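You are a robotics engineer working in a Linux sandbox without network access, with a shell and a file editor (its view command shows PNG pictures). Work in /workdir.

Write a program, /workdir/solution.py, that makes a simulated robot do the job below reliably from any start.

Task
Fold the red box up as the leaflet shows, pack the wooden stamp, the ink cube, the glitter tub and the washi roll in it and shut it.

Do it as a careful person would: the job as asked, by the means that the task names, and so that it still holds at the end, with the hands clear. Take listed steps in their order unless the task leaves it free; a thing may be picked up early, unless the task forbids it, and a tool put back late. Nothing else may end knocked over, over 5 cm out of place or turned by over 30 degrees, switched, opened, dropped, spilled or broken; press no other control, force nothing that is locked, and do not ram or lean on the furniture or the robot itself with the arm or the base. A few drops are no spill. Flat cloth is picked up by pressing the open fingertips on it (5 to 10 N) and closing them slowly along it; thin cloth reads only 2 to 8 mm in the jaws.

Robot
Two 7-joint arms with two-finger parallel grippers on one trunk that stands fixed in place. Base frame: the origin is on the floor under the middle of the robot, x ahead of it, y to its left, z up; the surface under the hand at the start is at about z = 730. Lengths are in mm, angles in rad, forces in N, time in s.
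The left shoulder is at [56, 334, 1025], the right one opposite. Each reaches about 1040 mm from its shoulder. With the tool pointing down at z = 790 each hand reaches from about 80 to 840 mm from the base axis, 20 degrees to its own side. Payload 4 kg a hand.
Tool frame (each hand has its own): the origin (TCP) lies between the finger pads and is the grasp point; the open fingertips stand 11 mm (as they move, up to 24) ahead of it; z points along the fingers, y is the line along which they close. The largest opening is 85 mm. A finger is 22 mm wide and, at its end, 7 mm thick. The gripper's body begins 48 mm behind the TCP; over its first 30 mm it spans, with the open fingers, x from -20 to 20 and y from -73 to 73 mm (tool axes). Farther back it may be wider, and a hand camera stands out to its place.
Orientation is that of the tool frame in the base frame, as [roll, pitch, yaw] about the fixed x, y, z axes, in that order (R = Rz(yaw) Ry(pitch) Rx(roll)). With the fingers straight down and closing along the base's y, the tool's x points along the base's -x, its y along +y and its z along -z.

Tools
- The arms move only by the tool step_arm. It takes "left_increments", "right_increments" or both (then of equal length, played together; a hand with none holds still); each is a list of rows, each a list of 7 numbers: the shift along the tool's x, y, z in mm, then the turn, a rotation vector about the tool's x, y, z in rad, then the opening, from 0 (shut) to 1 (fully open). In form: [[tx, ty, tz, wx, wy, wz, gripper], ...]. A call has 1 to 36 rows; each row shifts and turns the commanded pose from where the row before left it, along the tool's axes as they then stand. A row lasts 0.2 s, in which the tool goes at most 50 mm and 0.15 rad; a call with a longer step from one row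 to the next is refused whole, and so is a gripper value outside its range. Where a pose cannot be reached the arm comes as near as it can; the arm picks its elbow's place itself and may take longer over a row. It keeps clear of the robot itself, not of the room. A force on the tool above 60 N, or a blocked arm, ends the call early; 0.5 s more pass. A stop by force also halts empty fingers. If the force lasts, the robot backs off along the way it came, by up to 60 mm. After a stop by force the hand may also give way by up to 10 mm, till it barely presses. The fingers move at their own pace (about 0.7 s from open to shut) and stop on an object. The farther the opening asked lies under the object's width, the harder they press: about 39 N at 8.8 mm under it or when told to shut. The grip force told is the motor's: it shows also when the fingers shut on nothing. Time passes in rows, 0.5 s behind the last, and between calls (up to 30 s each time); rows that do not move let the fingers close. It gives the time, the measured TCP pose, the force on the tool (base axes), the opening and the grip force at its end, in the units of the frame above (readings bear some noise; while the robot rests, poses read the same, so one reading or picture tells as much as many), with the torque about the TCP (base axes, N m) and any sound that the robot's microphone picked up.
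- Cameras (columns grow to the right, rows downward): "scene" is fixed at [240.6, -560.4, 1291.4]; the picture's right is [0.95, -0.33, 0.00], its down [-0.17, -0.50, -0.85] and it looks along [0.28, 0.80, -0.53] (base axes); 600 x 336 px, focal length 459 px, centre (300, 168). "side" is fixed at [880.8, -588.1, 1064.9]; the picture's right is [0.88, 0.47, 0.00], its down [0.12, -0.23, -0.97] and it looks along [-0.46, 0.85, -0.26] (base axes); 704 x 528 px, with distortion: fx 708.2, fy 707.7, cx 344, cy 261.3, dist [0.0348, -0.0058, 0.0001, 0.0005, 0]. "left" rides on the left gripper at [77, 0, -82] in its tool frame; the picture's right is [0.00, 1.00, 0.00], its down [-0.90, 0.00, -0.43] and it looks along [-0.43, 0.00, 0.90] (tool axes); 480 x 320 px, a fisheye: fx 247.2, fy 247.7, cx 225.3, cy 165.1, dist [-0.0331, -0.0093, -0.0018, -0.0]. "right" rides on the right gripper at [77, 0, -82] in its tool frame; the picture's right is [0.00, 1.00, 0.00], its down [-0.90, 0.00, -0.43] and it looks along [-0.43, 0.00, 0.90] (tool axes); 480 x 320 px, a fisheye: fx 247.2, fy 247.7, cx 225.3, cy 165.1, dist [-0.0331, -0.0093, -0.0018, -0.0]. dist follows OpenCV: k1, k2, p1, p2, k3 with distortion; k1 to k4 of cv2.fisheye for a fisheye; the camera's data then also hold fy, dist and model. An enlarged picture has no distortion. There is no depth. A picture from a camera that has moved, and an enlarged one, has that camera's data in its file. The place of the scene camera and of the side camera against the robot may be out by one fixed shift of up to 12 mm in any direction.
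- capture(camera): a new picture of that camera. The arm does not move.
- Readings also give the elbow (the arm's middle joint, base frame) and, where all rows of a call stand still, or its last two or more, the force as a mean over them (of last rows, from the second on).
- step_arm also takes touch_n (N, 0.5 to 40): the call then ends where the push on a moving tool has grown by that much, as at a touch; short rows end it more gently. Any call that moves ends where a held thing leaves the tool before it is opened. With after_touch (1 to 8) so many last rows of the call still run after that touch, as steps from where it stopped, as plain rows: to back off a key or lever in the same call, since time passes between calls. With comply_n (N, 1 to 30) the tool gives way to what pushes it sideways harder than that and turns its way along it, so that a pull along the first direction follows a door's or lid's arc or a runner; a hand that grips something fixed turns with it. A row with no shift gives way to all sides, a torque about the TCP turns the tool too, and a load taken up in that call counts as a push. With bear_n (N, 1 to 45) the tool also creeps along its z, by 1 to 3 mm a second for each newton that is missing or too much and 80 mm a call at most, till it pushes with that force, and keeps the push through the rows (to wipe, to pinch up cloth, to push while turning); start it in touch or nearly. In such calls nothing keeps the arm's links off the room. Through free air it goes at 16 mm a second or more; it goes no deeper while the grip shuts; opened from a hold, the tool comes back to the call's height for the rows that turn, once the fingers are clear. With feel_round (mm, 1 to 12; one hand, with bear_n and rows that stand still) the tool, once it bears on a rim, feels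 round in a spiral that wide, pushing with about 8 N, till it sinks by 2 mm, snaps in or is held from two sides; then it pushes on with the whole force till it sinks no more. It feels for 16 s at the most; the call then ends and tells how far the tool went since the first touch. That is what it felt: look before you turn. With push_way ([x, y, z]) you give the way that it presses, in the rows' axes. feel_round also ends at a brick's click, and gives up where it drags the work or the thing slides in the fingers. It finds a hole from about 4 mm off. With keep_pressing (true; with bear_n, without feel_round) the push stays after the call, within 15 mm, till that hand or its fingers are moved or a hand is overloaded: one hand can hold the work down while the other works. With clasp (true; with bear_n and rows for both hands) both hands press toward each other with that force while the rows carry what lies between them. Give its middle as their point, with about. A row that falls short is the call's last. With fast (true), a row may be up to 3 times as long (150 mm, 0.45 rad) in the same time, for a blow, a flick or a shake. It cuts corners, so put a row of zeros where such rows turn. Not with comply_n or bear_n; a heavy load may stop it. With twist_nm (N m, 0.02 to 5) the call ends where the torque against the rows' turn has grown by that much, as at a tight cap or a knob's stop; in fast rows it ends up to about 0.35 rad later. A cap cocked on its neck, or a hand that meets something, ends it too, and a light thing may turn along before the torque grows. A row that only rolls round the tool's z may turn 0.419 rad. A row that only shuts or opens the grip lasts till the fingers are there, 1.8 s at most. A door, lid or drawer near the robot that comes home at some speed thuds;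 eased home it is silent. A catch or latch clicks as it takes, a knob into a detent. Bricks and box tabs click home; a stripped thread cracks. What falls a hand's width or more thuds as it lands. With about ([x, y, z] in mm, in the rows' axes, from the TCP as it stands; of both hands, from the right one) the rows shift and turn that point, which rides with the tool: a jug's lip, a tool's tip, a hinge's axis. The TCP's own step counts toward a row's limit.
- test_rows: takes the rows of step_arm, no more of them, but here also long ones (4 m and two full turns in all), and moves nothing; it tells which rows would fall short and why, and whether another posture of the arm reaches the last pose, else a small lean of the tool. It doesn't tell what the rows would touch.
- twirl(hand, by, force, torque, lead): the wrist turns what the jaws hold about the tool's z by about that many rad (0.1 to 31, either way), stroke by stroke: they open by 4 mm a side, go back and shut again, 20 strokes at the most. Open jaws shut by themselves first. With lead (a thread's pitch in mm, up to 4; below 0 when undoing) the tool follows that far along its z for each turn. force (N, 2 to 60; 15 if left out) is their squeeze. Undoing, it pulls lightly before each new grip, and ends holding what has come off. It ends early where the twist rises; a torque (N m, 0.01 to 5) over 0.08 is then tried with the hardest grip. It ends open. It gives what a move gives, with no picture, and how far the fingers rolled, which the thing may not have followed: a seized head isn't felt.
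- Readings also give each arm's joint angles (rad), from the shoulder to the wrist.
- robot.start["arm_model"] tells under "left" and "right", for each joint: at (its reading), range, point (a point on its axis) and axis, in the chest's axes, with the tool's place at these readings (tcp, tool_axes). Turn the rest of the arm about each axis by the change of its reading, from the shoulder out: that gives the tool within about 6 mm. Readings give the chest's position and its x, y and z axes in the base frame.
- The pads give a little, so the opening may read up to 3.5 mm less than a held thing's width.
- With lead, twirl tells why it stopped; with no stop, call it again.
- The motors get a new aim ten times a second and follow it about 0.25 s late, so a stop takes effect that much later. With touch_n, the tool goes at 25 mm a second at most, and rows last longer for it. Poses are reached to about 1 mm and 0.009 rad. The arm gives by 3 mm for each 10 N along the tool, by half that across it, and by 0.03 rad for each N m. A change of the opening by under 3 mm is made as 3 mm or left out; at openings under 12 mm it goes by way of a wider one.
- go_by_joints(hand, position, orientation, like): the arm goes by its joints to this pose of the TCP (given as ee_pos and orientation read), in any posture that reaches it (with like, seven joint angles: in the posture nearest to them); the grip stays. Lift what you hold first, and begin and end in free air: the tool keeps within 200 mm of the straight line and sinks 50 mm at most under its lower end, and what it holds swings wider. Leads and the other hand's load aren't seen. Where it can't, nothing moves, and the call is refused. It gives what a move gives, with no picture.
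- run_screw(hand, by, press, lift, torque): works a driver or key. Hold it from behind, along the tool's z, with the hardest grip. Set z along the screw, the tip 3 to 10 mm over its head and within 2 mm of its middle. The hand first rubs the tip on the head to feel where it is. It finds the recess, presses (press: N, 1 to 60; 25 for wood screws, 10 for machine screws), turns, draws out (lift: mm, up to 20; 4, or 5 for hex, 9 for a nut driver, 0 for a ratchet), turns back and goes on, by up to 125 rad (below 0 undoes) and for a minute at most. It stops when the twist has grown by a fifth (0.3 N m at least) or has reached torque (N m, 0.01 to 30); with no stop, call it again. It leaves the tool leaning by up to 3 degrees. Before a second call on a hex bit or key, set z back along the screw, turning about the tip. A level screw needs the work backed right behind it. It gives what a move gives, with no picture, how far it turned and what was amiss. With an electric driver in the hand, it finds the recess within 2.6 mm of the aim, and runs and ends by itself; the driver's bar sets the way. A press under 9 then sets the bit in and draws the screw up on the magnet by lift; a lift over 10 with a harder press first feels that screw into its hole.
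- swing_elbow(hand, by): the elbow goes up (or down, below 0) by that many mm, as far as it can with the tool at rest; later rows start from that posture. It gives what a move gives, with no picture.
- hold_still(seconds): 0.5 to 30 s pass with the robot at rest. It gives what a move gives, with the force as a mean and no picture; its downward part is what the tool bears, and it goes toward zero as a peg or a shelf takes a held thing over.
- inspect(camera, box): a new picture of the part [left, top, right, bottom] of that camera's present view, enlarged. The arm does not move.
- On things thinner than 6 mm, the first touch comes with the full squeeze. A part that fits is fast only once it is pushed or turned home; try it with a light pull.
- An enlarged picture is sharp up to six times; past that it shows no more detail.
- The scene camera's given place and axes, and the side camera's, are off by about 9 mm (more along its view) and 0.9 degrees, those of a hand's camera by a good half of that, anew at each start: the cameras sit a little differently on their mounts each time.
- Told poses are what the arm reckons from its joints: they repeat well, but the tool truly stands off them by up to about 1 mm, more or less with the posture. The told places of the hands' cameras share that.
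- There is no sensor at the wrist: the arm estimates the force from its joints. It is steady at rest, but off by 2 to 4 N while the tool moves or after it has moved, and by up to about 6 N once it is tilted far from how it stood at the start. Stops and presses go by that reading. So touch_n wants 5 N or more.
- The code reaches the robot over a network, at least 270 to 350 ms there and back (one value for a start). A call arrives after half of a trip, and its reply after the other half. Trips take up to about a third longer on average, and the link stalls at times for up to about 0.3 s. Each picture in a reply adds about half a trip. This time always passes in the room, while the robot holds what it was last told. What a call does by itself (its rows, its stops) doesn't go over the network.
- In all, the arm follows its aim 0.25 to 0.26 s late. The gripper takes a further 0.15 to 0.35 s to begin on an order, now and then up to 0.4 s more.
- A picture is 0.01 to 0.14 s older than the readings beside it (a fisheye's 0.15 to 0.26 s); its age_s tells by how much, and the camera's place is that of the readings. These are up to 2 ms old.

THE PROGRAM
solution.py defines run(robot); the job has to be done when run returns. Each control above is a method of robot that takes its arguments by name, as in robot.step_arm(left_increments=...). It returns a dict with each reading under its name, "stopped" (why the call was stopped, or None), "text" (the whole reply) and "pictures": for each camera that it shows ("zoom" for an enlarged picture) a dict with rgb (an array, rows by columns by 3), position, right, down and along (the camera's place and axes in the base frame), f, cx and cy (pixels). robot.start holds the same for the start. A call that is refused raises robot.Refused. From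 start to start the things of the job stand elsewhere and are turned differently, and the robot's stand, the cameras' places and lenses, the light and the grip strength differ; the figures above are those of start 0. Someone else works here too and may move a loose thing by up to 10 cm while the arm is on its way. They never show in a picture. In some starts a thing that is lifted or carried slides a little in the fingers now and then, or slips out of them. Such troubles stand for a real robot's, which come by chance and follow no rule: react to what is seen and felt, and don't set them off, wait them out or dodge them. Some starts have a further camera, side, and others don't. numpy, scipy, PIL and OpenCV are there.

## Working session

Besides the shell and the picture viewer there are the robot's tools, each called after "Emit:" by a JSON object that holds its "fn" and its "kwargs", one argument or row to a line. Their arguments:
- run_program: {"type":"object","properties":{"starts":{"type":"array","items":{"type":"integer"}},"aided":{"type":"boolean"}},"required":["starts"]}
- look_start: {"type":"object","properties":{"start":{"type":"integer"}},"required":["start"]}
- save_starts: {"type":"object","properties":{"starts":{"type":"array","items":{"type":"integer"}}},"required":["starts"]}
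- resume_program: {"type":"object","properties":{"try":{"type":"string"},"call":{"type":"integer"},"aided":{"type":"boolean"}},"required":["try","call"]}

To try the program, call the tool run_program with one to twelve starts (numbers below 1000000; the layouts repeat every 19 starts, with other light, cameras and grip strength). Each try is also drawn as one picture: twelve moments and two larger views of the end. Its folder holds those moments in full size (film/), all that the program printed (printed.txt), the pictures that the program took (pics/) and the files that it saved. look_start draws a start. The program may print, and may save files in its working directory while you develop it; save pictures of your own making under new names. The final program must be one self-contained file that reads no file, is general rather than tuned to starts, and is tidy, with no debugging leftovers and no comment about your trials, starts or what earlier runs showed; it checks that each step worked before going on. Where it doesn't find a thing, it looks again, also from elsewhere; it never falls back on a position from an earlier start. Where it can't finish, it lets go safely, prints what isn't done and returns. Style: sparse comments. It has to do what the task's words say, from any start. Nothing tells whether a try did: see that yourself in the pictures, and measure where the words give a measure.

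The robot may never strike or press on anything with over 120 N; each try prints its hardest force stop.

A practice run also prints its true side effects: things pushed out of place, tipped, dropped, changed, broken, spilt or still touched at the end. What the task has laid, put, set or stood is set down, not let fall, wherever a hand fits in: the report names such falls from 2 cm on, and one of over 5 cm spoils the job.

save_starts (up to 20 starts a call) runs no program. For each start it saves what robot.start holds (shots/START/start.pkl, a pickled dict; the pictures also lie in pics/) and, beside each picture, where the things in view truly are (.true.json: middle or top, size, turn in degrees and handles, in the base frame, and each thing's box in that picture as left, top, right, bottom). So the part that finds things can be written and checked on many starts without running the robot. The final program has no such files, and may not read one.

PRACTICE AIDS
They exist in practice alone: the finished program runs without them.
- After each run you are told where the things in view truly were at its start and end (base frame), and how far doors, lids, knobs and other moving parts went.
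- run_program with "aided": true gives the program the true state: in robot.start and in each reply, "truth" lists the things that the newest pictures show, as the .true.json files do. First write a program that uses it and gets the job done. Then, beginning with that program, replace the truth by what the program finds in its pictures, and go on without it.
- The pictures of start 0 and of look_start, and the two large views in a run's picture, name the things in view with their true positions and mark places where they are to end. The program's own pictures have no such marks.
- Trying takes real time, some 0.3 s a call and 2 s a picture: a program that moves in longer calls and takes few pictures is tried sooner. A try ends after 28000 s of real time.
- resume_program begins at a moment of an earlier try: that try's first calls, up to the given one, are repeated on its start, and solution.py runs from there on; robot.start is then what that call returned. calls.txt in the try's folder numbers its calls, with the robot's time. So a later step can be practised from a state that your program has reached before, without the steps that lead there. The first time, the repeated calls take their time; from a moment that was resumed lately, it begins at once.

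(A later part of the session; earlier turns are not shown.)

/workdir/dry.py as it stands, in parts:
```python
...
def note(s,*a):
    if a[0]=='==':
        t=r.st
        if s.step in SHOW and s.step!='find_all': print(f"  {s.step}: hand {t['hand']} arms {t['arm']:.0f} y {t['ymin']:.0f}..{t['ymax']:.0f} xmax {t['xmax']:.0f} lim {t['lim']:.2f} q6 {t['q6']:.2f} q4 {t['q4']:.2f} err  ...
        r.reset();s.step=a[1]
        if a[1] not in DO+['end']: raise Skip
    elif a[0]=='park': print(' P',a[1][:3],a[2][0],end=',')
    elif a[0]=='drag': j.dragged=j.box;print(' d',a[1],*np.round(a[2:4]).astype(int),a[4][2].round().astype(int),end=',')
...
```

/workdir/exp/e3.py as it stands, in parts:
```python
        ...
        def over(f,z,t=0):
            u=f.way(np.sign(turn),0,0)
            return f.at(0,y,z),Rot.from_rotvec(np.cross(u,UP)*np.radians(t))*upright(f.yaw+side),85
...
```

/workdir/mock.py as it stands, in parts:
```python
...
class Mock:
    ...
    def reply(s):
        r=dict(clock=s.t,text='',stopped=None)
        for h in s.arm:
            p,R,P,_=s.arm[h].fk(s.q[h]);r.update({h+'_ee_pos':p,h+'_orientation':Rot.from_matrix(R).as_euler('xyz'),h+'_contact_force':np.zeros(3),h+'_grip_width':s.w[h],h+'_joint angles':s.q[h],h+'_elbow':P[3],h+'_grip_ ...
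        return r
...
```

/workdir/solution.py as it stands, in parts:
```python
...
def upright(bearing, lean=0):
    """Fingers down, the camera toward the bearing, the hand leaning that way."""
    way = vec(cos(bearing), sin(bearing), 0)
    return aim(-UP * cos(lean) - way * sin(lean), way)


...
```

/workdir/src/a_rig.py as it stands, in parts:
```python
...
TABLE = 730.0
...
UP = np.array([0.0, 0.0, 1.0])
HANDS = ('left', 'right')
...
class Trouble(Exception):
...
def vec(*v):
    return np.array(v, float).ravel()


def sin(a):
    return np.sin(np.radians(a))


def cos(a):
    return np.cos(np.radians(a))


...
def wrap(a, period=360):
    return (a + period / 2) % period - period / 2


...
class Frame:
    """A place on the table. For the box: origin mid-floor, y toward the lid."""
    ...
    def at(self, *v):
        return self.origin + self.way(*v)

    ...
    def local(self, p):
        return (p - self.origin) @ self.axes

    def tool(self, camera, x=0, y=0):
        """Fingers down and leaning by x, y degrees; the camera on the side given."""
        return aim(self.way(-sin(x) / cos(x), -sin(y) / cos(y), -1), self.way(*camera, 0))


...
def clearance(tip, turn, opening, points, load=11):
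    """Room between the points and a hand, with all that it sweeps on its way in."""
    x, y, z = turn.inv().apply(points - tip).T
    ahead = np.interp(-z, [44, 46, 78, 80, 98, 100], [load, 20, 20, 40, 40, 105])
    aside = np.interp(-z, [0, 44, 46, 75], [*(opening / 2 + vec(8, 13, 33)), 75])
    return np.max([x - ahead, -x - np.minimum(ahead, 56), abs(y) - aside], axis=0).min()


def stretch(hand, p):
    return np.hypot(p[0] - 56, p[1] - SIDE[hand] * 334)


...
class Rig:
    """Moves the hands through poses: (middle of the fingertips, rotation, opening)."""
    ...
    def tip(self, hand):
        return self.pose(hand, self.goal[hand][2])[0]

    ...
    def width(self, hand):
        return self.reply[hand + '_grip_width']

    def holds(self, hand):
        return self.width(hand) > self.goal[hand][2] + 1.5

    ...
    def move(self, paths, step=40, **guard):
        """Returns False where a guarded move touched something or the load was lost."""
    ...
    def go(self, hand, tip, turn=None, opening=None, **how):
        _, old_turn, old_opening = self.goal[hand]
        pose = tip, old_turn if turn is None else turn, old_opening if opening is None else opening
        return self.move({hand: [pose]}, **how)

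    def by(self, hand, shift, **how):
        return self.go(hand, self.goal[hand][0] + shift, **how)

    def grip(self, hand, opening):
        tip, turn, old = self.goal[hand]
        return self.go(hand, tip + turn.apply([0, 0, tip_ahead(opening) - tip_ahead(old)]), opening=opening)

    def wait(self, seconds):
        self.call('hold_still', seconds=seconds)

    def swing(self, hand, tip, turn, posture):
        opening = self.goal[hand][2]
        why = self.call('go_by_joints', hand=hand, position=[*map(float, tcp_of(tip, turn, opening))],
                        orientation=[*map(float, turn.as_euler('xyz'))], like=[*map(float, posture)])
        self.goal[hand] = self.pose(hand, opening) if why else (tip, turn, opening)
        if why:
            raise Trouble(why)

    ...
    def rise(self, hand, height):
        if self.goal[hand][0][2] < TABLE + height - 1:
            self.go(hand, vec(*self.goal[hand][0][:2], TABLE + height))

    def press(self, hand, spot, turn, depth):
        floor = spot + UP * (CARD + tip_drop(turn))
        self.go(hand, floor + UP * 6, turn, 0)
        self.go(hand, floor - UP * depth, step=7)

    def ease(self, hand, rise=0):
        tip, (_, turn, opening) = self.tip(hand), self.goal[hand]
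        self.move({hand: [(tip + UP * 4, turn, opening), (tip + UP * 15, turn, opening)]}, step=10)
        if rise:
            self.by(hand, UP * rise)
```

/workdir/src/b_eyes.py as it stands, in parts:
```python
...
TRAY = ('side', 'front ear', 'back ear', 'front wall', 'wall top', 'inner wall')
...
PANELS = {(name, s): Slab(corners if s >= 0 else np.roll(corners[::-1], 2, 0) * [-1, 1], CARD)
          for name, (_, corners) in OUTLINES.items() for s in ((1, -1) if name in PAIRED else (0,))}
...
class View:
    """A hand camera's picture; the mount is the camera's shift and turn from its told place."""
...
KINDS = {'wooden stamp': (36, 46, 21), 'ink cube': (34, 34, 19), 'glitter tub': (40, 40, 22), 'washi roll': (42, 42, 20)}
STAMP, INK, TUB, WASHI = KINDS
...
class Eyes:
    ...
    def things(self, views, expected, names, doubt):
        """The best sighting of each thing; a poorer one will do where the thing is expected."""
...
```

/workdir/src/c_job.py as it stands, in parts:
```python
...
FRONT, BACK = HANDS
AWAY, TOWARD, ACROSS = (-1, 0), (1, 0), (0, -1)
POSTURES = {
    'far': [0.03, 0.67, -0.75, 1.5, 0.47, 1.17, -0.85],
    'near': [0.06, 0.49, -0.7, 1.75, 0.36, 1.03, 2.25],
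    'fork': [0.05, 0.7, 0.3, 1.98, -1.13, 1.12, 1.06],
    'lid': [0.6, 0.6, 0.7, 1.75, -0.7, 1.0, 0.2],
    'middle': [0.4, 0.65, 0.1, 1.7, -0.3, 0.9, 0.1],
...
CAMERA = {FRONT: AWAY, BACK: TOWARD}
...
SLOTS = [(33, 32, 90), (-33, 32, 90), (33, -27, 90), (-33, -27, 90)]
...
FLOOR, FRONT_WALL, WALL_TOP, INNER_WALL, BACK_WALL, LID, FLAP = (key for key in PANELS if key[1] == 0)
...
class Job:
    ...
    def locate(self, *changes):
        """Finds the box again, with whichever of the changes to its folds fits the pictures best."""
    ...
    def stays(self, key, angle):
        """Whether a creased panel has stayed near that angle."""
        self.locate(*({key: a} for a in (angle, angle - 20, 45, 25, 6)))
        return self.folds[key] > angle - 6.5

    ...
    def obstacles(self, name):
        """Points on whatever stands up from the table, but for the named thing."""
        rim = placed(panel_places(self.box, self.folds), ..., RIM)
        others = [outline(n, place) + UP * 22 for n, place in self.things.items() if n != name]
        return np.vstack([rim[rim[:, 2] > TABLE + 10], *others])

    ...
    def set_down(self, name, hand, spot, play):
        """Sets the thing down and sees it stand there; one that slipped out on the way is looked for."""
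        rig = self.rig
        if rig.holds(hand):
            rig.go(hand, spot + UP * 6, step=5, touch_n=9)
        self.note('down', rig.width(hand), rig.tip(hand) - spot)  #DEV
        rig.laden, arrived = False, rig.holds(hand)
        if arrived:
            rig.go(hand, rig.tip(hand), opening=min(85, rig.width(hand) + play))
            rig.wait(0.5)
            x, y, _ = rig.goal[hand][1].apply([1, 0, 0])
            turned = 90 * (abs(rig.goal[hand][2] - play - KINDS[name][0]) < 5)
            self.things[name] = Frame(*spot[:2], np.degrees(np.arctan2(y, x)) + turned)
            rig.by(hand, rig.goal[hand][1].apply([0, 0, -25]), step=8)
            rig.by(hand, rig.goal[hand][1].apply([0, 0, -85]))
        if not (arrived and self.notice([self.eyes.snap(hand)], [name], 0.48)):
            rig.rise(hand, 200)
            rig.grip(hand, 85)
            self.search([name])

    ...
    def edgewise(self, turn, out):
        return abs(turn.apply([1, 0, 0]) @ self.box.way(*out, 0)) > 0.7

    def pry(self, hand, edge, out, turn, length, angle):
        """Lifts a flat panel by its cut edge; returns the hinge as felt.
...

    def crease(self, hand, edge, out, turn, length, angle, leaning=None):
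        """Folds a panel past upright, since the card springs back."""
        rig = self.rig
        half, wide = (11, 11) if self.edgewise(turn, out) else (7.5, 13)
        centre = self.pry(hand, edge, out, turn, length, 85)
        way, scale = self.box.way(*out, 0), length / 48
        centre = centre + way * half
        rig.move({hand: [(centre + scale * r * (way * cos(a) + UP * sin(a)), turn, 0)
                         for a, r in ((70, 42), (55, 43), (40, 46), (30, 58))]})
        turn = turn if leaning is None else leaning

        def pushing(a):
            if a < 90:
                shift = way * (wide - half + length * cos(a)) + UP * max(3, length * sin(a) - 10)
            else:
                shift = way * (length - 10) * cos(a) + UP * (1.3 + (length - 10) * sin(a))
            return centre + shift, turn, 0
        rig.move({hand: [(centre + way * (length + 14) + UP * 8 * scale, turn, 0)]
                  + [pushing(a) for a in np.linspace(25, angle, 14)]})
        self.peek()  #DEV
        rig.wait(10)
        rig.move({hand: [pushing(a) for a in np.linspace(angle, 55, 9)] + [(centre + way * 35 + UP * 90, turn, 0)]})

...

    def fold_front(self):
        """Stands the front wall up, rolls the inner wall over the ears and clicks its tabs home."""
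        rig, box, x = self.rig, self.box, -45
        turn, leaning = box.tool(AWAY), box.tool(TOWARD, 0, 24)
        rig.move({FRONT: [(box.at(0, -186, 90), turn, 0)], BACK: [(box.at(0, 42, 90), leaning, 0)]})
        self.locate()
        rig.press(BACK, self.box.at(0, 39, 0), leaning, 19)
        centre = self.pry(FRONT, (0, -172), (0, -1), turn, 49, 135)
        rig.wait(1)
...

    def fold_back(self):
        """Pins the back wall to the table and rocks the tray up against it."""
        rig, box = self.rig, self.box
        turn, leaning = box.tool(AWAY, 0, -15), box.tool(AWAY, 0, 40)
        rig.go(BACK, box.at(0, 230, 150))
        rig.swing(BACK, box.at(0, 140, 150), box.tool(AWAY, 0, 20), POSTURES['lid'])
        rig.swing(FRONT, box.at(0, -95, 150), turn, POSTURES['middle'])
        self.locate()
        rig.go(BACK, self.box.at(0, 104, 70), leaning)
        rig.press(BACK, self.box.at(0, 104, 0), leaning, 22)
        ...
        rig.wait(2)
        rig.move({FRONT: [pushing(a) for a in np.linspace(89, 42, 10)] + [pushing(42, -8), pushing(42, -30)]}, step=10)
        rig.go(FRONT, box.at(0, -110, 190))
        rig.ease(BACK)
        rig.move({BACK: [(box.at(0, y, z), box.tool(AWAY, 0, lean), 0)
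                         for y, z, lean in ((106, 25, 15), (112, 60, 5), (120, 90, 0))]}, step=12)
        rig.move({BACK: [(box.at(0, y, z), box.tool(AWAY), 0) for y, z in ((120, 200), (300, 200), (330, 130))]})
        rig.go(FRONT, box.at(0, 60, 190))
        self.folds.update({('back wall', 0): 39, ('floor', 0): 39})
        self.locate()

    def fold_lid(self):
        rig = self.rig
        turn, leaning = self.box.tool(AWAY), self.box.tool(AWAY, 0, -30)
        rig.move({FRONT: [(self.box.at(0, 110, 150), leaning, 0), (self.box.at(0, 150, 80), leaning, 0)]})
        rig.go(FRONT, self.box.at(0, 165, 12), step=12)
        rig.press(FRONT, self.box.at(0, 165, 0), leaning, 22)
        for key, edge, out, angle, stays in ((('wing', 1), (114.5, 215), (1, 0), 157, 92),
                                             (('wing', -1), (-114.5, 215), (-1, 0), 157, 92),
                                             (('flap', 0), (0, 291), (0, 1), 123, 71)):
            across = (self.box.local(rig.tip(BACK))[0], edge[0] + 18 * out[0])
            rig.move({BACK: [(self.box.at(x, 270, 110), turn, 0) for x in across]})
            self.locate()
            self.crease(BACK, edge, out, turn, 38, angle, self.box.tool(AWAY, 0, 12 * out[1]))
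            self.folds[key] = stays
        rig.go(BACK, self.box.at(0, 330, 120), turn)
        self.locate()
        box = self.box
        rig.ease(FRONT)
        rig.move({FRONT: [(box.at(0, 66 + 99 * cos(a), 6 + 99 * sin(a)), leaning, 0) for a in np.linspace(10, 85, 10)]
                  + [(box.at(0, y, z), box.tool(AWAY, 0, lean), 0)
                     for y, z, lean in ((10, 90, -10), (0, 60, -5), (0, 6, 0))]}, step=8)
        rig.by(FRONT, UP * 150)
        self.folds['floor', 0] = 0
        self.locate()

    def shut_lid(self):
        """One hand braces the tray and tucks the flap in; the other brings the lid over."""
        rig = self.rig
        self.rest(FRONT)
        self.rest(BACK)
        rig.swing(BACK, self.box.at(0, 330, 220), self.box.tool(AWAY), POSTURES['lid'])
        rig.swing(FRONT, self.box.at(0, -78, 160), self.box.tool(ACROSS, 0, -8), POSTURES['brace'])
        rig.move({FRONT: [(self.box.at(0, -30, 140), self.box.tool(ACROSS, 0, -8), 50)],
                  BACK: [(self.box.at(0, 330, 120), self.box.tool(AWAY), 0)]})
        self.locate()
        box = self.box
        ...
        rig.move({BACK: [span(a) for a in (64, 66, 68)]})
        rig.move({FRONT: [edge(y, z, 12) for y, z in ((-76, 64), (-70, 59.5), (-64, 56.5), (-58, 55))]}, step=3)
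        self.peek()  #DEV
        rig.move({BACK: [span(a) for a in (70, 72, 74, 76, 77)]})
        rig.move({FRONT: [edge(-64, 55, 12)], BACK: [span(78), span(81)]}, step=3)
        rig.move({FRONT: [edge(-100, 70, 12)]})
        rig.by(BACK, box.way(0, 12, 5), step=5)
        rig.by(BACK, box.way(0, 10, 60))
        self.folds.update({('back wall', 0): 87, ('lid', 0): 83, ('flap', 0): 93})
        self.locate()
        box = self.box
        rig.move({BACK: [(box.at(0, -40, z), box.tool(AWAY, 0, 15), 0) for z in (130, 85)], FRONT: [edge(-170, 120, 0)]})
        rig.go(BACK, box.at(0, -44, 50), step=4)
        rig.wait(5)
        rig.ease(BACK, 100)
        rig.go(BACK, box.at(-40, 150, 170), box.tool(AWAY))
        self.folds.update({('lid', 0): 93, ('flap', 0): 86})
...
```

```bash
cd /workdir && python - <<'EOF'
s=open('src/c_job.py').read()
def rep(a,b):
    global s
    assert s.count(a)==1,a
    s=s.replace(a,b)
rep('''        if rig.holds(hand):
            rig.go(hand, spot + UP * 6, step=5, touch_n=9)
''','''        for force in (9, 20):
            if rig.holds(hand) and rig.tip(hand)[2] > spot[2] + 17:
                rig.go(hand, spot + UP * 6, step=5, touch_n=force)
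''')
rep('''            x, y, _ = rig.goal[hand][1].apply([1, 0, 0])
            turned = 90 * (abs(rig.goal[hand][2] - play - KINDS[name][0]) < 5)
            self.things[name] = Frame(*spot[:2], np.degrees(np.arctan2(y, x)) + turned)
''','''            self.things[name] = Frame(*spot[:2], 0)
''')
a=s.index('    def crease(');b=s.index('    def fold_front(')
s=s[:a]+'''    def crease(self, hand, key, edge, out, turn, length, angle, rests):
        """Folds a panel well past the angle at which it is to rest, since the card springs back."""
        rig = self.rig
        half, wide = (11, 11) if self.edgewise(turn, out) else (7.5, 13)
        scale = length / 48
        for last in (angle, angle + 5, angle + 10):
            way = self.box.way(*out, 0)
            if self.folds[key] < 15:
                centre = self.pry(hand, edge, out, turn, length, 85) + way * half
                path = [scale * r * (way * cos(a) + UP * sin(a)) for a, r in ((70, 42), (55, 43), (40, 46), (30, 58))]
            else:
                centre = self.box.at(*edge, 0) + way * (half - length)
                path = [way * (length + 14) + UP * 70]

            def pushing(a):
                if a < 90:
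                    return way * (wide - half + length * cos(a)) + UP * max(3, length * sin(a) - 10)
                return way * (length - 10) * cos(a) + UP * (1.3 + (length - 10) * sin(a))
            path += [way * (length + 14) + UP * 8 * scale, *map(pushing, np.linspace(25, last, 14))]
            rig.move({hand: [(centre + shift, turn, 0) for shift in path]})
            self.peek()  #DEV
            rig.wait(10)
            path = [*map(pushing, np.linspace(last, 55, 9)), way * 35 + UP * 90]
            rig.move({hand: [(centre + shift, turn, 0) for shift in path]})
            if self.stays(key, rests):
                return
        raise Trouble(f'a {key[0]} does not stay up')

    def fold_sides(self):
        rig = self.rig
        for s, (worker, holder) in ((1, (BACK, FRONT)), (-1, (FRONT, BACK))):
            box = self.box
            turn, leaning = box.tool(CAMERA[worker]), box.tool(CAMERA[holder], -s * 12)
            rig.move({worker: [(box.at(s * 148, 0, 90), turn, 0)], holder: [(box.at(-s * 38, 0, 90), leaning, 0)]})
            self.locate()
            rig.press(holder, self.box.at(-s * 37, 0, 0), leaning, 19)
            self.crease(worker, ('side', s), (s * 129.5, 0), (s, 0), turn, 48, 146, 83)
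            rig.ease(holder, 60)

    def fold_ear(self, hand, turn, s, end, angle):
        rig = self.rig

        def pushing(a, z=14):
            gap = 1.3 + 12 * abs(cos(a)) + 12 * abs(sin(a))
            x, y = 86 - 38 * sin(a) + gap * cos(a), 68 + 38 * cos(a) + gap * sin(a)
            return self.box.at(s * x, end * y, z), turn, 0
        for last in (angle, angle + 4, angle + 8):
            rig.move({hand: [pushing(-15, 90)] + [pushing(a) for a in np.r_[-15:70:7, 70:last:7j]]})
            self.peek()  #DEV
            rig.wait(10)
            rig.move({hand: [pushing(a) for a in np.linspace(last, 45, 8)] + [pushing(45, 90)]})
            if self.stays(('back ear' if end > 0 else 'front ear', s), 87):
                return
        raise Trouble('an ear does not stay in')

    def fold_ears(self):
        rig = self.rig
        rig.move({FRONT: [(self.box.at(-60, -100, 120), rig.goal[FRONT][1], 0)],
                  BACK: [(self.box.at(100, 110, 120), rig.goal[BACK][1], 0)]})
        for end, (worker, holder), angle in ((1, (BACK, FRONT), 153), (-1, (FRONT, BACK), 150)):
            self.locate()
            turn, leaning = self.box.tool(CAMERA[worker], 0, end * 8), self.box.tool(CAMERA[holder], 0, -end * 20)
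            rig.move({worker: [(self.box.at(100, end * 110, 90), turn, 0)],
                      holder: [(self.box.at(0, -end * 28, 90), leaning, 0)]})
            rig.press(holder, self.box.at(0, -end * 28, 0), leaning, 14)
            self.locate()
            for s in (1, -1):
                self.fold_ear(worker, turn, s, end, angle)
            rig.ease(holder, 60)

'''+s[b:]
a=s.index('    def fold_front(');b=s.index('    def fold_back(')
s=s[:a]+'''    def fold_inner_wall(self):
        """Gives the inner wall a first bend, so that it can be rolled over later."""
        rig, way = self.rig, self.box.way(0, -1, 0)
        turn = self.box.tool(AWAY)
        centre = self.pry(FRONT, (0, -172), (0, -1), turn, 49, 135)
        rig.wait(1)
        rig.move({FRONT: [(centre + way * (7.5 + r * cos(a)) + UP * r * sin(a), turn, 0)
                          for a, r in ((120, 42), (100, 44), (80, 48), (60, 58), (50, 85))]})
        rig.go(FRONT, self.box.at(-45, -170, 150), opening=32)
        self.locate(*({WALL_TOP: 6, INNER_WALL: a} for a in (70, 50, 25, 4)))

    def fold_front(self):
        """Stands the front wall up, rolls the inner wall over the ears and clicks its tabs home."""
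        rig, box, x = self.rig, self.box, -45
        turn, leaning = box.tool(AWAY), box.tool(TOWARD, 0, 24)
        rig.move({FRONT: [(box.at(0, -186, 90), turn, 0)], BACK: [(box.at(0, 42, 90), leaning, 0)]})
        self.locate()
        rig.press(BACK, self.box.at(0, 39, 0), leaning, 19)
        for _ in range(3):
            if self.folds[INNER_WALL] < 15:
                self.fold_inner_wall()
        if self.folds[INNER_WALL] < 35:
            raise Trouble('the inner wall does not stay bent')
        box = self.box

        def fork(y, z, lean, opening=32):
            return box.at(x, y + cos(lean) * opening / 2, z + sin(lean) * opening / 2), box.tool(AWAY, 0, -lean), opening

        def arc(a):
            return fork(-71.5 - 44 * cos(a) - 1.3 * sin(a), max(6, 1.3 + 44 * sin(a) - 1.3 * cos(a)),
                        np.interp(a, [0, 50, 90], [45, 40, 15]))
        rig.swing(FRONT, *fork(-175, 130, 45)[:2], POSTURES['fork'])
        rig.move({FRONT: [fork(-178, 50, 45), fork(-178, 7, 45)]})
        rig.move({FRONT: [fork(-125, 6, 45)]}, step=10)
        rig.move({FRONT: [arc(a) for a in np.linspace(5, 90, 12)] + [fork(-72.3, 28, 0), fork(-72.3, 20, 0, 18)]}, step=6)
        rig.go(FRONT, box.at(x, -67, 20), turn, 0, step=4)
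        rig.wait(1)
        self.note('pinch', rig.width(FRONT), box.local(rig.tip(FRONT)), rig.clicks)  #DEV
        rig.ease(BACK, 60)
        box = self.box = Frame(*box.at(0, box.local(rig.tip(FRONT))[1] + 68.3, 0)[:2], box.yaw)
        rig.go(BACK, box.at(40, 20, 80))
        for _ in range(3):
            rig.move({BACK: [(box.at(60, -68, z), leaning, 0) for z in (80, 62)]})
            rig.grip(FRONT, 14)
            rig.go(FRONT, box.at(x, -68, 9), step=5)
            rig.grip(FRONT, 9.5)
            rig.go(BACK, box.at(60, -66, 36), step=4)
            rig.grip(FRONT, 8)
            self.peek()  #DEV
            rig.wait(3)
            self.note('lock', rig.width(FRONT), rig.clicks)  #DEV
            rig.ease(BACK, 30)
            if rig.clicks >= 2:
                break
        rig.by(BACK, box.way(0, 150, 40))
        rig.grip(FRONT, 35)
        rig.by(FRONT, UP * 140)
        rig.grip(FRONT, 0)
        self.locked = {key for key in PANELS if key[0] in TRAY}
        self.folds.update(dict.fromkeys(self.locked, 89.5))
        self.locate(*({FRONT_WALL: a} for a in (89.5, 65, 45)))
        if self.folds[FRONT_WALL] < 80:
            raise Trouble('the tabs of the front wall do not hold')
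        self.folds[FRONT_WALL] = 89.5

'''+s[b:]
rep('''        self.folds.update({('back wall', 0): 39, ('floor', 0): 39})
        self.locate()
''','''        self.locate(*({BACK_WALL: a, FLOOR: tipped * a} for a in (39, 20, 0) for tipped in (1, 0)))
        return self.folds[BACK_WALL] > 25

    def fold_back(self):
        if not any(self.rock_tray() for _ in range(2)):
            raise Trouble('the back wall does not stay up')
''')
rep('''    def fold_back(self):
        """Pins''','''    def rock_tray(self):
        """Pins''')
a=s.index("        for key, edge, out, angle, stays in");b=s.index("        rig.go(BACK, self.box.at(0, 330, 120), turn)")
s=s[:a]+'''        self.folds[FLOOR] = self.folds[BACK_WALL]
        for s in (1, -1):
            across = (self.box.local(rig.tip(BACK))[0], s * 132)
            rig.move({BACK: [(self.box.at(x, 270, 110), turn, 0) for x in across]})
            self.locate()
            self.crease(BACK, ('wing', s), (s * 114.5, 215), (s, 0), turn, 38, 157, 91)
        rig.go(BACK, self.box.at(-110, 270, 110))
        rig.go(BACK, self.box.at(0, 300, 110), self.box.tool((0, 1)))
        self.locate()
        self.crease(BACK, FLAP, (0, 290), (0, 1), self.box.tool((0, 1)), 37, 127, 71)
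'''+s[b:]
rep("self.folds['floor', 0] = 0","self.folds[FLOOR] = 0")
rep('''    def shut_lid(self):
        """One hand braces the tray and tucks the flap in; the other brings the lid over."""
''','''    def lid_angle(self):
        self.locate(*({BACK_WALL: a, LID: b, FLAP: c} for a, b, c in
                      ((87, 93, 86), (87, 83, 90), (85, 65, 72), (70, 50, 72), (50, 45, 72), (45, 20, 72))))
        return self.folds[BACK_WALL] + self.folds[LID] - 87

    def tuck_flap(self):
        """One hand braces the tray and tucks the flap in; the other brings the lid over."""
''')
a=s.index("        self.folds.update({('back wall', 0): 87")
s=s[:a]+'''
    def press_lid(self):
        rig, box = self.rig, self.box
        rig.move({BACK: [(box.at(0, -40, z), box.tool(AWAY, 0, 15), 0) for z in (130, 85)],
                  FRONT: [(box.at(0, -180, 120), box.tool(ACROSS), 50)]})
        rig.go(BACK, box.at(0, -44, 50), step=4)
        rig.wait(5)
        rig.ease(BACK, 100)
        rig.go(BACK, box.at(-40, 150, 170), box.tool(AWAY))
        rig.wait(10)

    def shut_lid(self):
        for _ in range(3):
            self.tuck_flap()
            for _ in range(3):
                if self.lid_angle() < 72:
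                    break
                self.press_lid()
                if self.lid_angle() > 87:
                    return
        raise Trouble('the lid does not stay shut')

    def let_go(self):
        rig = self.rig
        for hand in HANDS:
            if rig.laden and rig.holds(hand):
                rig.go(hand, vec(*rig.tip(hand)[:2], TABLE + 6), step=5, touch_n=9)
        rig.laden = False
        for hand in HANDS:
            rig.grip(hand, min(85, rig.width(hand) + 15))
            rig.rise(hand, 200)


def run(robot):
    job = Job(robot)
    steps = [('finding the box and the things', job.find_all), ('laying the blank flat and straight', job.prepare),
             ('folding the sides', job.fold_sides), ('folding the ears', job.fold_ears),
             ('locking the front wall', job.fold_front), ('folding the back wall', job.fold_back),
             ("folding the lid's wings and flap", job.fold_lid), ('packing the four things', job.pack),
             ('shutting the lid', job.shut_lid)]
    try:
        while steps:
            job.note('==', steps[0][1].__name__)  #DEV
            steps[0][1]()
            steps.pop(0)
        print('The box is folded, packed and shut.')
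    except (Trouble, robot.Refused) as trouble:
        print(f'Stopped: {trouble}. Not done:', '; '.join(name for name, _ in steps))
    try:
        job.let_go()
    except (Trouble, robot.Refused) as trouble:
        print('The hands could not be drawn clear:', trouble)
    job.dump()  #DEV
'''
open('src/c_job.py','w').write(s)
EOF
cat > src/d_dev.py <<'EOF'


import pickle,time
np.set_printoptions(precision=1,suppress=True)
LOG=[];JOB=[]
def truebox(T):
    P=[];W=[]
    M={'':(0,0),' lid flap':(0,272.4),' inner wall':(0,-150.2),' lid':(0,186.3),' wall top':(0,-123),' front wall':(0,-95.4),' back wall':(0,95.6)}
    for n,v in M.items():
        t=T.get('red box'+n)
        if t and t['centre'][2]<732.5: P.append(v);W.append(t['centre'][:2])
    if not P: return None
    P=np.array(P)@[1,1j];W=np.array(W)@[1,1j]
    r=np.sum((W-W.mean())*np.conj(P-P.mean())) if np.ptp(P.imag)>170 or 'red box' not in T else np.exp(1j*np.radians(T['red box']['yaw']))
    if not abs(r): return None
    r/=abs(r);o=W.mean()-r*P.mean()
    return Frame(o.real,o.imag,np.degrees(np.angle(r)))
SHORT={'left front ear':'FE-','right front ear':'FE+','left back ear':'BE-','right back ear':'BE+','front wall':'FW','inner wall':'IW','wall top':'WT','back wall':'BW','left lid wing':'W-','right lid wing':'W+','lid flap':'flap','lid':'L','left side':'S-','right side':'S+'}
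AB=lambda k:''.join(w[0] for w in k[0].split()).upper()+{1:'+',-1:'-',0:''}[k[1]] if k[0] not in('flap','floor') else k[0]
_init=Job.__init__
def _i(s,robot):
    JOB[:]=[s];s.step='';s.old={};s.T={};s.oldbox=None;_init(s,robot)
def _note(s,*a):
    if a[0]=='==': s.step=a[1];print('\n==',a[1],'t=%.0f'%s.rig.reply['clock'],end=' ')
    else: print('|',*['%.1f'%v if isinstance(v,float) else str(np.round(v).astype(int).tolist()).replace(' ','') if isinstance(v,np.ndarray) else v for v in a],end=' ')
def _tell(s,T):
    now={SHORT[n[8:]]:round(t['now']) for n,t in T.items() if 'now' in t and n[8:] in SHORT}
    ch={n:v for n,v in now.items() if abs(v-s.old.get(n,0))>2.5};s.old.update(ch)
    if ch: print(*[f'{n}={v}' for n,v in ch.items()],end=' ')
def _peek(s):
    if PEEK and 'truth' in s.rig.robot.start: s.tell({t['name']:t for h in HANDS for t in s.rig.robot.capture(camera=h)['truth']})
def _dump(s):
    print('\nend t=%.0f'%s.rig.reply['clock']);pickle.dump(LOG,open('log.pkl','wb'))
PEEK=False
Job.__init__=_i;Job.note=_note;Job.tell=_tell;Job.peek=_peek;Job.dump=_dump
def _snap(s,h):
    r=s.rig.robot.capture(camera=h);T={t['name']:t for t in r.get('truth',[])};j=JOB[0];rig=s.rig
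    if LOG and LOG[-1]['clock']!=rig.reply['clock']: j.T={}
    j.T.update(T)
    LOG.append(dict(cam=h,pic={k:v for k,v in r['pictures'][h].items() if k!='rgb'},png=cv2.imencode('.png',r['pictures'][h]['rgb'])[1],truth=T,folds=dict(j.folds),box=j.box and (j.box.x,j.box.y,j.box.yaw),mounts=dict(s.mounts),things={n:(t.x,t.y,t.yaw) for n,t in j.things.items()},step=j.step,clock=rig.reply['clock'],poses={k:(rig.reply[k+'_ee_pos'],rig.reply[k+'_orientation'],rig.width(k)) for k in HANDS}))
    j.tell(T);return View(r['pictures'][h],h,rig.reply)
Eyes.snap=_snap
_box=Eyes.box
def _b(s,views,place,shapes,loose,calibrating=False):
    f=_box(s,views,place,shapes,loose,calibrating);j=JOB[0];tb=truebox(j.T)
    if not f: print(f'<{len(LOG)-1} NOFIT>',end=' ');return f
    o=['%s~%.0f'%(AB(k),f.folds[k]) for k,v in loose.items() if v==10];p=vec(f.box.x,f.box.y,f.box.yaw%360)
    if j.oldbox is None or abs(p-j.oldbox).max()>6: j.oldbox=p;o.append('box(%d,%d,%d)'%tuple(p))
    if f.support<.75 or calibrating: o.append('sup%.2f/%d'%(f.support,len(f.found)))
    if tb and (np.linalg.norm(tb.origin-f.box.origin)>3.5 or abs(wrap(tb.yaw-f.box.yaw))>1.5): o.append('ERR(%.0f,%.0f,%.1f)'%(*(f.box.origin-tb.origin)[:2],wrap(f.box.yaw-tb.yaw)))
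    if o: print(f'<{len(LOG)-1}',*o,end='> ')
    return f
Eyes.box=_b
_things=Eyes.things
def _t(s,views,expected,names,doubt):
    R=_things(s,views,expected,names,doubt);T=JOB[0].T
    o=['%s-ERR%.0f'%(n[:2],d) for n,p in R.items() if n in T for d in [np.hypot(p.x-T[n]['centre'][0],p.y-T[n]['centre'][1])] if d>7]
    o+=['%s-moved%.0f'%(n[:2],d) for n,p in R.items() if n in expected for d in [np.linalg.norm(p.origin-expected[n].origin)] if d>12]
    o+=[n[:2]+'-unseen' for n in names if n not in R and (len(names)<4 or not expected)]
    if o: print(f'<{len(LOG)-1}',*o,end='> ')
    return R
Eyes.things=_t
_call=Rig.call
def _c(s,name,**a):
    why=_call(s,name,**a)
    ex=[l for l in s.reply['text'].split('\n') if l and not l.startswith(('stops so far','clock','left_','right_','chest','left joints','right joints'))]
    if ex and not ('left the tool' in ex[0] and not s.laden): print('!'+' / '.join(ex)[:90],end=' ')
    return why
Rig.call=_c
EOF
cat > mk.sh <<'EOF'
#!/bin/sh
# mk.sh [experiment file] ; mk.sh final
if [ "$1" = final ]; then cat src/a_rig.py src/b_eyes.py src/c_job.py | grep -v '#DEV' > solution.py
else cat src/a_rig.py src/b_eyes.py src/c_job.py src/d_dev.py $1 > solution.py; fi
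python -c "import ast;ast.parse(open('solution.py').read())"
EOF
tail -c 200 src/a_rig.py | cat -A | tail -3; tail -c 100 src/b_eyes.py | cat -A | tail -2; printf '\n\n' >> src/b_eyes.py; ./mk.sh; python -m pyflakes solution.py 2>&1 | head; sed -n '/def fold_lid/,/def press_lid/p' src/c_job.py
```

```text
            self.by(hand, UP * rise)$
$
$
        return {name: place for name, (_, place) in rated.items()}$
$
python3.13: No module named pyflakes
    def fold_lid(self):
        rig = self.rig
        turn, leaning = self.box.tool(AWAY), self.box.tool(AWAY, 0, -30)
        rig.move({FRONT: [(self.box.at(0, 110, 150), leaning, 0), (self.box.at(0, 150, 80), leaning, 0)]})
        rig.go(FRONT, self.box.at(0, 165, 12), step=12)
        rig.press(FRONT, self.box.at(0, 165, 0), leaning, 22)
        self.folds[FLOOR] = self.folds[BACK_WALL]
        for s in (1, -1):
            across = (self.box.local(rig.tip(BACK))[0], s * 132)
            rig.move({BACK: [(self.box.at(x, 270, 110), turn, 0) for x in across]})
            self.locate()
            self.crease(BACK, ('wing', s), (s * 114.5, 215), (s, 0), turn, 38, 157, 91)
        rig.go(BACK, self.box.at(-110, 270, 110))
        rig.go(BACK, self.box.at(0, 300, 110), self.box.tool((0, 1)))
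        self.locate()
        self.crease(BACK, FLAP, (0, 290), (0, 1), self.box.tool((0, 1)), 37, 127, 71)
        rig.go(BACK, self.box.at(0, 330, 120), turn)
        self.locate()
        box = self.box
        rig.ease(FRONT)
        rig.move({FRONT: [(box.at(0, 66 + 99 * cos(a), 6 + 99 * sin(a)), leaning, 0) for a in np.linspace(10, 85, 10)]
                  + [(box.at(0, y, z), box.tool(AWAY, 0, lean), 0)
                     for y, z, lean in ((10, 90, -10), (0, 60, -5), (0, 6, 0))]}, step=8)
        rig.by(FRONT, UP * 150)
        self.folds[FLOOR] = 0
        self.locate()

    def lid_angle(self):
        self.locate(*({BACK_WALL: a, LID: b, FLAP: c} for a, b, c in
                      ((87, 93, 86), (87, 83, 90), (85, 65, 72), (70, 50, 72), (50, 45, 72), (45, 20, 72))))
        return self.folds[BACK_WALL] + self.folds[LID] - 87

    def tuck_flap(self):
        """One hand braces the tray and tucks the flap in; the other brings the lid over."""
        rig = self.rig
        self.rest(FRONT)
        self.rest(BACK)
        rig.swing(BACK, self.box.at(0, 330, 220), self.box.tool(AWAY), POSTURES['lid'])
        rig.swing(FRONT, self.box.at(0, -78, 160), self.box.tool(ACROSS, 0, -8), POSTURES['brace'])
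        rig.move({FRONT: [(self.box.at(0, -30, 140), self.box.tool(ACROSS, 0, -8), 50)],
                  BACK: [(self.box.at(0, 330, 120), self.box.tool(AWAY), 0)]})
        self.locate()
        box = self.box
        pushing, spanning = box.tool(AWAY, 0, 35), box.tool(AWAY, 0, 30)

        def edge(y, z, lean):
            return box.at(0, y - 11 * cos(lean), z - 11 * sin(lean)), box.tool(ACROSS, 0, -lean), 50

        def on_lid(a, r=72):
            return box.at(0, 71.5 - r * sin(a) + 9 * cos(a), 49.3 + r * cos(a) + 6 * sin(a)), pushing, 0

        def span(a, opening=85):
            y = max(0, 71.5 - 77 * sin(a))
            z = 49.3 + ((71.5 - y) * cos(a) + 1.3) / sin(a)
            return box.at(0, y + opening / 2 * cos(30), z - opening / 2 * sin(30)), spanning, opening
        rig.move({FRONT: [edge(-67, 100, 18), edge(-67, 61, 18)]})
        rig.move({FRONT: [edge(-67, 42, 18)]}, step=5)
        rig.go(BACK, box.at(0, 310, 15), pushing)
        rig.move({BACK: [(box.at(0, *p), pushing, 0) for p in ((200, 20), (135, 15), (110, 25), (80, 35))]}, step=12)
        self.peek()  #DEV
        rig.move({BACK: [on_lid(10, 30), on_lid(20), on_lid(35), on_lid(48)]}, step=10)
        rig.move({BACK: [span(50, opening) for opening in np.linspace(14, 85, 12)] + [span(a) for a in (54, 58, 61)]})
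        self.peek()  #DEV
        rig.move({FRONT: [edge(-67, 56, 18), edge(-85, 64, 14)]}, step=5)
        rig.move({BACK: [span(a) for a in (64, 66, 68)]})
        rig.move({FRONT: [edge(y, z, 12) for y, z in ((-76, 64), (-70, 59.5), (-64, 56.5), (-58, 55))]}, step=3)
        self.peek()  #DEV
        rig.move({BACK: [span(a) for a in (70, 72, 74, 76, 77)]})
        rig.move({FRONT: [edge(-64, 55, 12)], BACK: [span(78), span(81)]}, step=3)
        rig.move({FRONT: [edge(-100, 70, 12)]})
        rig.by(BACK, box.way(0, 12, 5), step=5)
        rig.by(BACK, box.way(0, 10, 60))

    def press_lid(self):
```

```bash
cd /workdir && sed -i "s/^TRAY = .*/TRAY = ('side', 'front ear', 'front wall', 'wall top', 'inner wall')/" src/b_eyes.py && cat > exp/l1.py <<'EOF'

def run(robot):
    j=Job(robot);rig=j.rig
    def st(tag):
        T={t['name']:t for h in HANDS for t in robot.capture(camera=h)['truth']}
        print(tag,[(n[8:],T[n]['now']) for n in ('red box wall top','red box inner wall','red box front wall') if n in T],box.local(rig.tip(FRONT)) if tag else '',rig.reply['left_contact_force'],rig.clicks);return T
    box=None;box=truebox(st(''))
    for x,y,z,lean in ((-45,-66,42,0),(0,-63,36,0),(0,-62,32,0)):
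        turn=box.tool(AWAY,0,-lean)
        rig.go(FRONT,box.at(x,y,70),turn,0);rig.go(FRONT,box.at(x,y,z),step=4);st('pressing');rig.wait(4);st('pressing')
        rig.ease(FRONT,50);st('off');rig.wait(10);st('later')
EOF
./mk.sh exp/l1.py
```

```text
(no output)
```

Emit:
{"fn": "resume_program", "kwargs": {
  "try": "046_start6",
  "call": 232,
  "aided": true
}}

```text
start 6: the program ran to its end; ended at 583 s after 44 calls; force stops 0; side effects: none; picture: runs/049_start6/film.png
truly, at the start (base frame, mm): red box middle [402.0, 251.0, 731.0], turned 143.0 degrees; wooden stamp middle [579.0, 233.0, 742.0], turned 6.0 degrees; red box inside top [400.0, 250.0, 733.0], turned 143.0 degrees; ink cube middle [547.0, 14.0, 739.0], turned -134.0 degrees; glitter tub middle [669.0, 224.0, 741.0], turned -85.0 degrees; washi roll middle [578.0, 97.0, 740.0], turned 107.0 degrees; red box right front ear middle [376.0, 392.0, 731.0], turned to -0.0 degrees (shut 90.0, open 0.0); red box inner wall middle [492.0, 371.0, 731.0], turned to 0.0 degrees (shut 90.0, open 0.0); red box wall top middle [476.0, 350.0, 731.0], turned to 0.0 degrees (shut 90.0, open 0.0); red box front wall middle [459.0, 328.0, 731.0], turned to 0.0 degrees (shut 90.0, open 0.0); red box right side middle [317.0, 315.0, 731.0], turned to -0.0 degrees (shut 90.0, open 0.0); red box left front ear middle [544.0, 266.0, 731.0], turned to -0.0 degrees (shut 90.0, open 0.0); red box left side middle [486.0, 188.0, 731.0], turned to -0.0 degrees (shut 90.0, open 0.0); red box right back ear middle [260.0, 239.0, 731.0], turned to 0.0 degrees (shut 90.0, open 0.0); red box back wall middle [344.0, 175.0, 731.0], turned to -0.0 degrees (shut 90.0, open 0.0)
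truly, at the end (base frame, mm): red box middle [469.0, -46.0, 732.0], turned -180.0 degrees; wooden stamp middle [631.0, 305.0, 740.0], turned 22.0 degrees; red box inside top [469.0, -48.0, 733.0], turned -180.0 degrees; ink cube middle [661.0, 49.0, 739.0], turned -126.0 degrees; glitter tub middle [669.0, 224.0, 741.0], turned -85.0 degrees; washi roll middle [645.0, 140.0, 740.0], turned 114.0 degrees; red box wall top middle [469.0, 23.0, 779.0], turned to 92.6 degrees (shut 90.0, open 0.0); red box inner wall middle [469.0, 19.0, 756.0], turned to 86.5 degrees (shut 90.0, open 0.0); red box front wall middle [469.0, 26.0, 756.0], turned to 89.4 degrees (shut 90.0, open 0.0); red box right front ear middle [417.0, 22.0, 756.0], turned to 89.6 degrees (shut 90.0, open 0.0); red box left front ear middle [521.0, 23.0, 756.0], turned to 89.6 degrees (shut 90.0, open 0.0); red box right back ear middle [415.0, -114.0, 756.0], turned to 91.0 degrees (shut 90.0, open 0.0); red box right side middle [388.0, -46.0, 756.0], turned to 89.7 degrees (shut 90.0, open 0.0); red box left side middle [551.0, -46.0, 756.0], turned to 89.7 degrees (shut 90.0, open 0.0); red box back wall middle [470.0, -142.0, 732.0], turned to -0.0 degrees (shut 90.0, open 0.0); red box left back ear middle [524.0, -115.0, 756.0], turned to 88.3 degrees (shut 90.0, open 0.0)
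truly, parts that move: red box right front ear turns from 90 (shut) to 0 (open) degrees: -0 at the start, -9.4 to 148.7 on the way, 89.6 at the end; red box inner wall turns from 90 (shut) to 0 (open) degrees: 0 at the start, 0 to 130.8 on the way, 86.5 at the end; red box wall top turns from 90 (shut) to 0 (open) degrees: 0 at the start, 0 to 93.8 on the way, 92.6 at the end; red box front wall turns from 90 (shut) to 0 (open) degrees: 0 at the start, 0 to 90.6 on the way, 89.4 at the end; red box right side turns from 90 (shut) to 0 (open) degrees: -0 at the start, -0 to 139 on the way, 89.7 at the end; red box left front ear turns from 90 (shut) to 0 (open) degrees: -0 at the start, -11.3 to 145.9 on the way, 89.6 at the end; red box left side turns from 90 (shut) to 0 (open) degrees: -0 at the start, -0 to 139.9 on the way, 89.7 at the end; red box right back ear turns from 90 (shut) to 0 (open) degrees: 0 at the start, -9.4 to 153 on the way, 91 at the end
 [('wall top', 81.0), ('inner wall', 98.0), ('front wall', 89.5)]  [0.0, -1.0, -1.4] 0
pressing [('wall top', 81.0), ('inner wall', 98.0), ('front wall', 90.5)] [-45.3 -65.3  51.7] [-4.8, 2.3, 18.4] 0
pressing [('wall top', 81.0), ('inner wall', 98.0), ('front wall', 90.5)] [-45.4 -65.3  51.7] [-4.4, 2.2, 17.9] 0
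off [('wall top', 81.0), ('inner wall', 98.0), ('front wall', 89.5)] [-45.1 -65.3 116.2] [-0.8, -0.1, 0.1] 0
later [('wall top', 81.0), ('inner wall', 98.0), ('front wall', 89.5)] [-45.  -65.3 116.3] [-0.6, -0.2, 0.5] 0
pressing [('wall top', 87.0), ('inner wall', 93.2), ('front wall', 90.6)] [  0.4 -61.8  49.8] [-7.3, 4.8, 26.2] 0
pressing [('wall top', 89.5), ('inner wall', 90.9), ('front wall', 90.6)] [  0.7 -61.5  49.3] [-6.6, 4.3, 24.9] 0
off [('wall top', 88.1), ('inner wall', 91.0), ('front wall', 89.4)] [  0.9 -62.  114. ] [-1.1, -0.2, -0.6] 0
later [('wall top', 88.1), ('inner wall', 91.0), ('front wall', 89.4)] [  1.  -62.1 113.5] [-0.9, -0.3, -0.1] 0
pressing [('wall top', 91.8), ('inner wall', 88.6), ('front wall', 90.6)] [  0.3 -61.5  49.3] [-7.5, 5.2, 35.4] 0
pressing [('wall top', 93.8), ('inner wall', 86.8), ('front wall', 90.5)] [  0.1 -61.1  48.8] [-7.2, 4.8, 33.0] 0
off [('wall top', 92.6), ('inner wall', 86.5), ('front wall', 89.4)] [  0.6 -61.2 113.7] [1.0, 0.5, 0.1] 0
later [('wall top', 92.6), ('inner wall', 86.5), ('front wall', 89.4)] [  0.8 -61.5 113.1] [1.1, 0.7, 0.4] 0
```

```bash
cd /workdir && python - <<'EOF'
s=open('src/c_job.py').read()
a='''        self.folds[FRONT_WALL] = 89.5
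'''
assert s.count(a)==1
s=s.replace(a,a+'''        rig.go(FRONT, self.box.at(0, -63, 70))
        rig.go(FRONT, self.box.at(0, -63, 35), step=4)
        rig.wait(4)
        rig.ease(FRONT, 85)
''')
open('src/c_job.py','w').write(s)
EOF
./mk.sh && grep -n "^TRAY" src/b_eyes.py && sed -n '/def fold_front/,/def fold_back/p' src/c_job.py | tail -60
cat > v/t12.py <<'EOF'
# slot choice and grasp choice against the nominal tray
exec(open('solution.py').read())
j=Job.__new__(Job);j.box=Frame(485,-45,180);j.folds={k:0. for k in PANELS}
for k in PANELS: j.folds[k]={'floor':0,'tab':0,'back wall':41,'lid':0,'flap':72}.get(k[0],89.5)
for order in ([STAMP,WASHI,TUB,INK],[INK,TUB,WASHI,STAMP],[WASHI,STAMP,INK,TUB]):
  for first in (None,(0,0),(20,-10)):
    j.things={};out=[]
    for n in order:
        if first and not j.things: j.things[n]=Frame(*j.box.at(*first,0)[:2],20);continue
        P=j.obstacles(n) ;w=KINDS[n][1]
        f=lambda s:clearance(j.box.at(*s[:2],9),upright(j.box.yaw+s[2]),w+10,P,max(KINDS[n])/2)
        s=max(SLOTS,key=lambda s:min(1,f(s)));out.append((s,round(f(s),1)))
        j.things[n]=Frame(*j.box.at(*s[:2],0)[:2],j.box.yaw+s[2])
    print(first,out)
EOF
python v/t12.py | sed 's/np.float64//g'
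```

```text
19:TRAY = ('side', 'front ear', 'front wall', 'wall top', 'inner wall')
            rig.move({BACK: [(box.at(60, -68, z), leaning, 0) for z in (80, 62)]})
            rig.grip(FRONT, 14)
            rig.go(FRONT, box.at(x, -68, 9), step=5)
            rig.grip(FRONT, 9.5)
            rig.go(BACK, box.at(60, -66, 36), step=4)
            rig.grip(FRONT, 8)
            self.peek()  #DEV
            rig.wait(3)
            self.note('lock', rig.width(FRONT), rig.clicks)  #DEV
            rig.ease(BACK, 30)
            if rig.clicks >= 2:
                break
        rig.by(BACK, box.way(0, 150, 40))
        rig.grip(FRONT, 35)
        rig.by(FRONT, UP * 140)
        rig.grip(FRONT, 0)
        self.locked = {key for key in PANELS if key[0] in TRAY}
        self.folds.update(dict.fromkeys(self.locked, 89.5))
        self.locate(*({FRONT_WALL: a} for a in (89.5, 65, 45)))
        if self.folds[FRONT_WALL] < 80:
            raise Trouble('the tabs of the front wall do not hold')
        self.folds[FRONT_WALL] = 89.5
        rig.go(FRONT, self.box.at(0, -63, 70))
        rig.go(FRONT, self.box.at(0, -63, 35), step=4)
        rig.wait(4)
        rig.ease(FRONT, 85)

    def rock_tray(self):
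        """Pins the back wall to the table and rocks the tray up against it."""
        rig, box = self.rig, self.box
        turn, leaning = box.tool(AWAY, 0, -15), box.tool(AWAY, 0, 40)
        rig.go(BACK, box.at(0, 230, 150))
        rig.swing(BACK, box.at(0, 140, 150), box.tool(AWAY, 0, 20), POSTURES['lid'])
        rig.swing(FRONT, box.at(0, -95, 150), turn, POSTURES['middle'])
        self.locate()
        rig.go(BACK, self.box.at(0, 104, 70), leaning)
        rig.press(BACK, self.box.at(0, 104, 0), leaning, 22)
        self.locate()
        box = self.box

        def pushing(a, squeeze=6, z=12):
            y, u = squeeze - 144.3, z - 1.3
            return box.at(0, 71.5 + y * cos(a) + u * sin(a) - np.interp(a, [60, 90], [7.2, 3]),
                          u * cos(a) - y * sin(a) - 0.6), turn, 0
        rig.move({FRONT: [pushing(0, -12, 70), pushing(0, -12)]})
        rig.move({FRONT: [pushing(0)]}, step=5)
        rig.move({FRONT: [pushing(a) for a in np.r_[2.5:20:2.5, 20:89:17j]]}, step=8)
        self.peek()  #DEV
        rig.wait(2)
        rig.move({FRONT: [pushing(a) for a in np.linspace(89, 42, 10)] + [pushing(42, -8), pushing(42, -30)]}, step=10)
        rig.go(FRONT, box.at(0, -110, 190))
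        rig.ease(BACK)
        rig.move({BACK: [(box.at(0, y, z), box.tool(AWAY, 0, lean), 0)
                         for y, z, lean in ((106, 25, 15), (112, 60, 5), (120, 90, 0))]}, step=12)
        rig.move({BACK: [(box.at(0, y, z), box.tool(AWAY), 0) for y, z in ((120, 200), (300, 200), (330, 130))]})
        rig.go(FRONT, box.at(0, 60, 190))
        self.locate(*({BACK_WALL: a, FLOOR: tipped * a} for a in (39, 20, 0) for tipped in (1, 0)))
        return self.folds[BACK_WALL] > 25

    def fold_back(self):
None [((33, -27, 90), (8.3)), ((-33, -27, 90), (7.5)), ((-40, 30, 90), (1.5)), ((55, 30, 0), (3.7))]
(0, 0) [((-55, -25, 0), (1.3)), ((55, -25, 0), (2.3)), ((-55, 30, 0), (2.5))]
(20, -10) [((-55, -25, 0), (1.3)), ((-40, 30, 90), (1.5)), ((55, 30, 0), (2.4))]
None [((33, -27, 90), (14.3)), ((-33, -27, 90), (11.3)), ((-40, 30, 90), (1.5)), ((40, 30, 90), (1.3))]
(0, 0) [((-55, -25, 0), (2.3)), ((55, -25, 0), (1.3)), ((0, 45, 90), (0.2))]
(20, -10) [((-55, -25, 0), (2.3)), ((-40, 30, 90), (1.5)), ((5, 45, 0), (-2.4))]
None [((33, -27, 90), (10.3)), ((-33, -27, 90), (7.5)), ((-55, 30, 0), (3.7)), ((40, 30, 90), (1.5))]
(0, 0) [((-55, 25, 0), (2.6)), ((55, 30, 0), (3.7)), ((55, -25, 0), (2.3))]
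(20, -10) [((-55, 25, 0), (2.6)), ((-45, -40, 90), (2.3)), ((0, 45, 90), (2.5))]
```

```bash
cd /workdir && python - <<'EOF'
s=open('src/a_rig.py').read()
a=s.index("    ahead = np.interp(-z, [44, 46, 78");b=s.index("def stretch(")
s=s[:a]+'''    ahead = np.interp(-z, [44, 46, 78, 80], [load, 20, 20, 40])
    aside = np.interp(-z, [0, 44, 46, 75], [*(opening / 2 + vec(8, 13, 33)), 75])
    camera = np.max([abs(x - 50) - 52, abs(y) - 18, z + 98], axis=0)
    return np.minimum(np.maximum(abs(x) - ahead, abs(y) - aside), camera).min()


'''+s[b:]
open('src/a_rig.py','w').write(s)
EOF
./mk.sh; python v/t12.py | sed 's/np.float64//g'
```

```text
None [((33, 32, 90), (8.3)), ((-33, 32, 90), (7.5)), ((33, -27, 90), (11.3)), ((-33, -27, 90), (14.3))]
(0, 0) [((-55, -25, 0), (1.3)), ((55, -25, 0), (2.3)), ((-45, 45, 90), (2.3))]
(20, -10) [((-33, 32, 90), (2.9)), ((-55, -25, 0), (2.0)), ((45, 45, 90), (2.3))]
None [((33, 32, 90), (14.3)), ((-33, 32, 90), (11.3)), ((33, -27, 90), (10.3)), ((-33, -27, 90), (7.5))]
(0, 0) [((-55, -25, 0), (2.3)), ((55, -25, 0), (1.3)), ((-40, 40, 90), (1.0))]
(20, -10) [((-33, 32, 90), (8.4)), ((-55, -25, 0), (1.3)), ((40, 40, 90), (1.3))]
None [((33, 32, 90), (10.3)), ((-33, 32, 90), (7.5)), ((33, -27, 90), (14.3)), ((-33, -27, 90), (11.3))]
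(0, 0) [((-55, 25, 0), (2.6)), ((45, 45, 90), (2.3)), ((55, -25, 0), (2.3))]
(20, -10) [((-33, 32, 90), (3.5)), ((33, 32, 90), (4.1)), ((-55, -25, 0), (2.3))]
```

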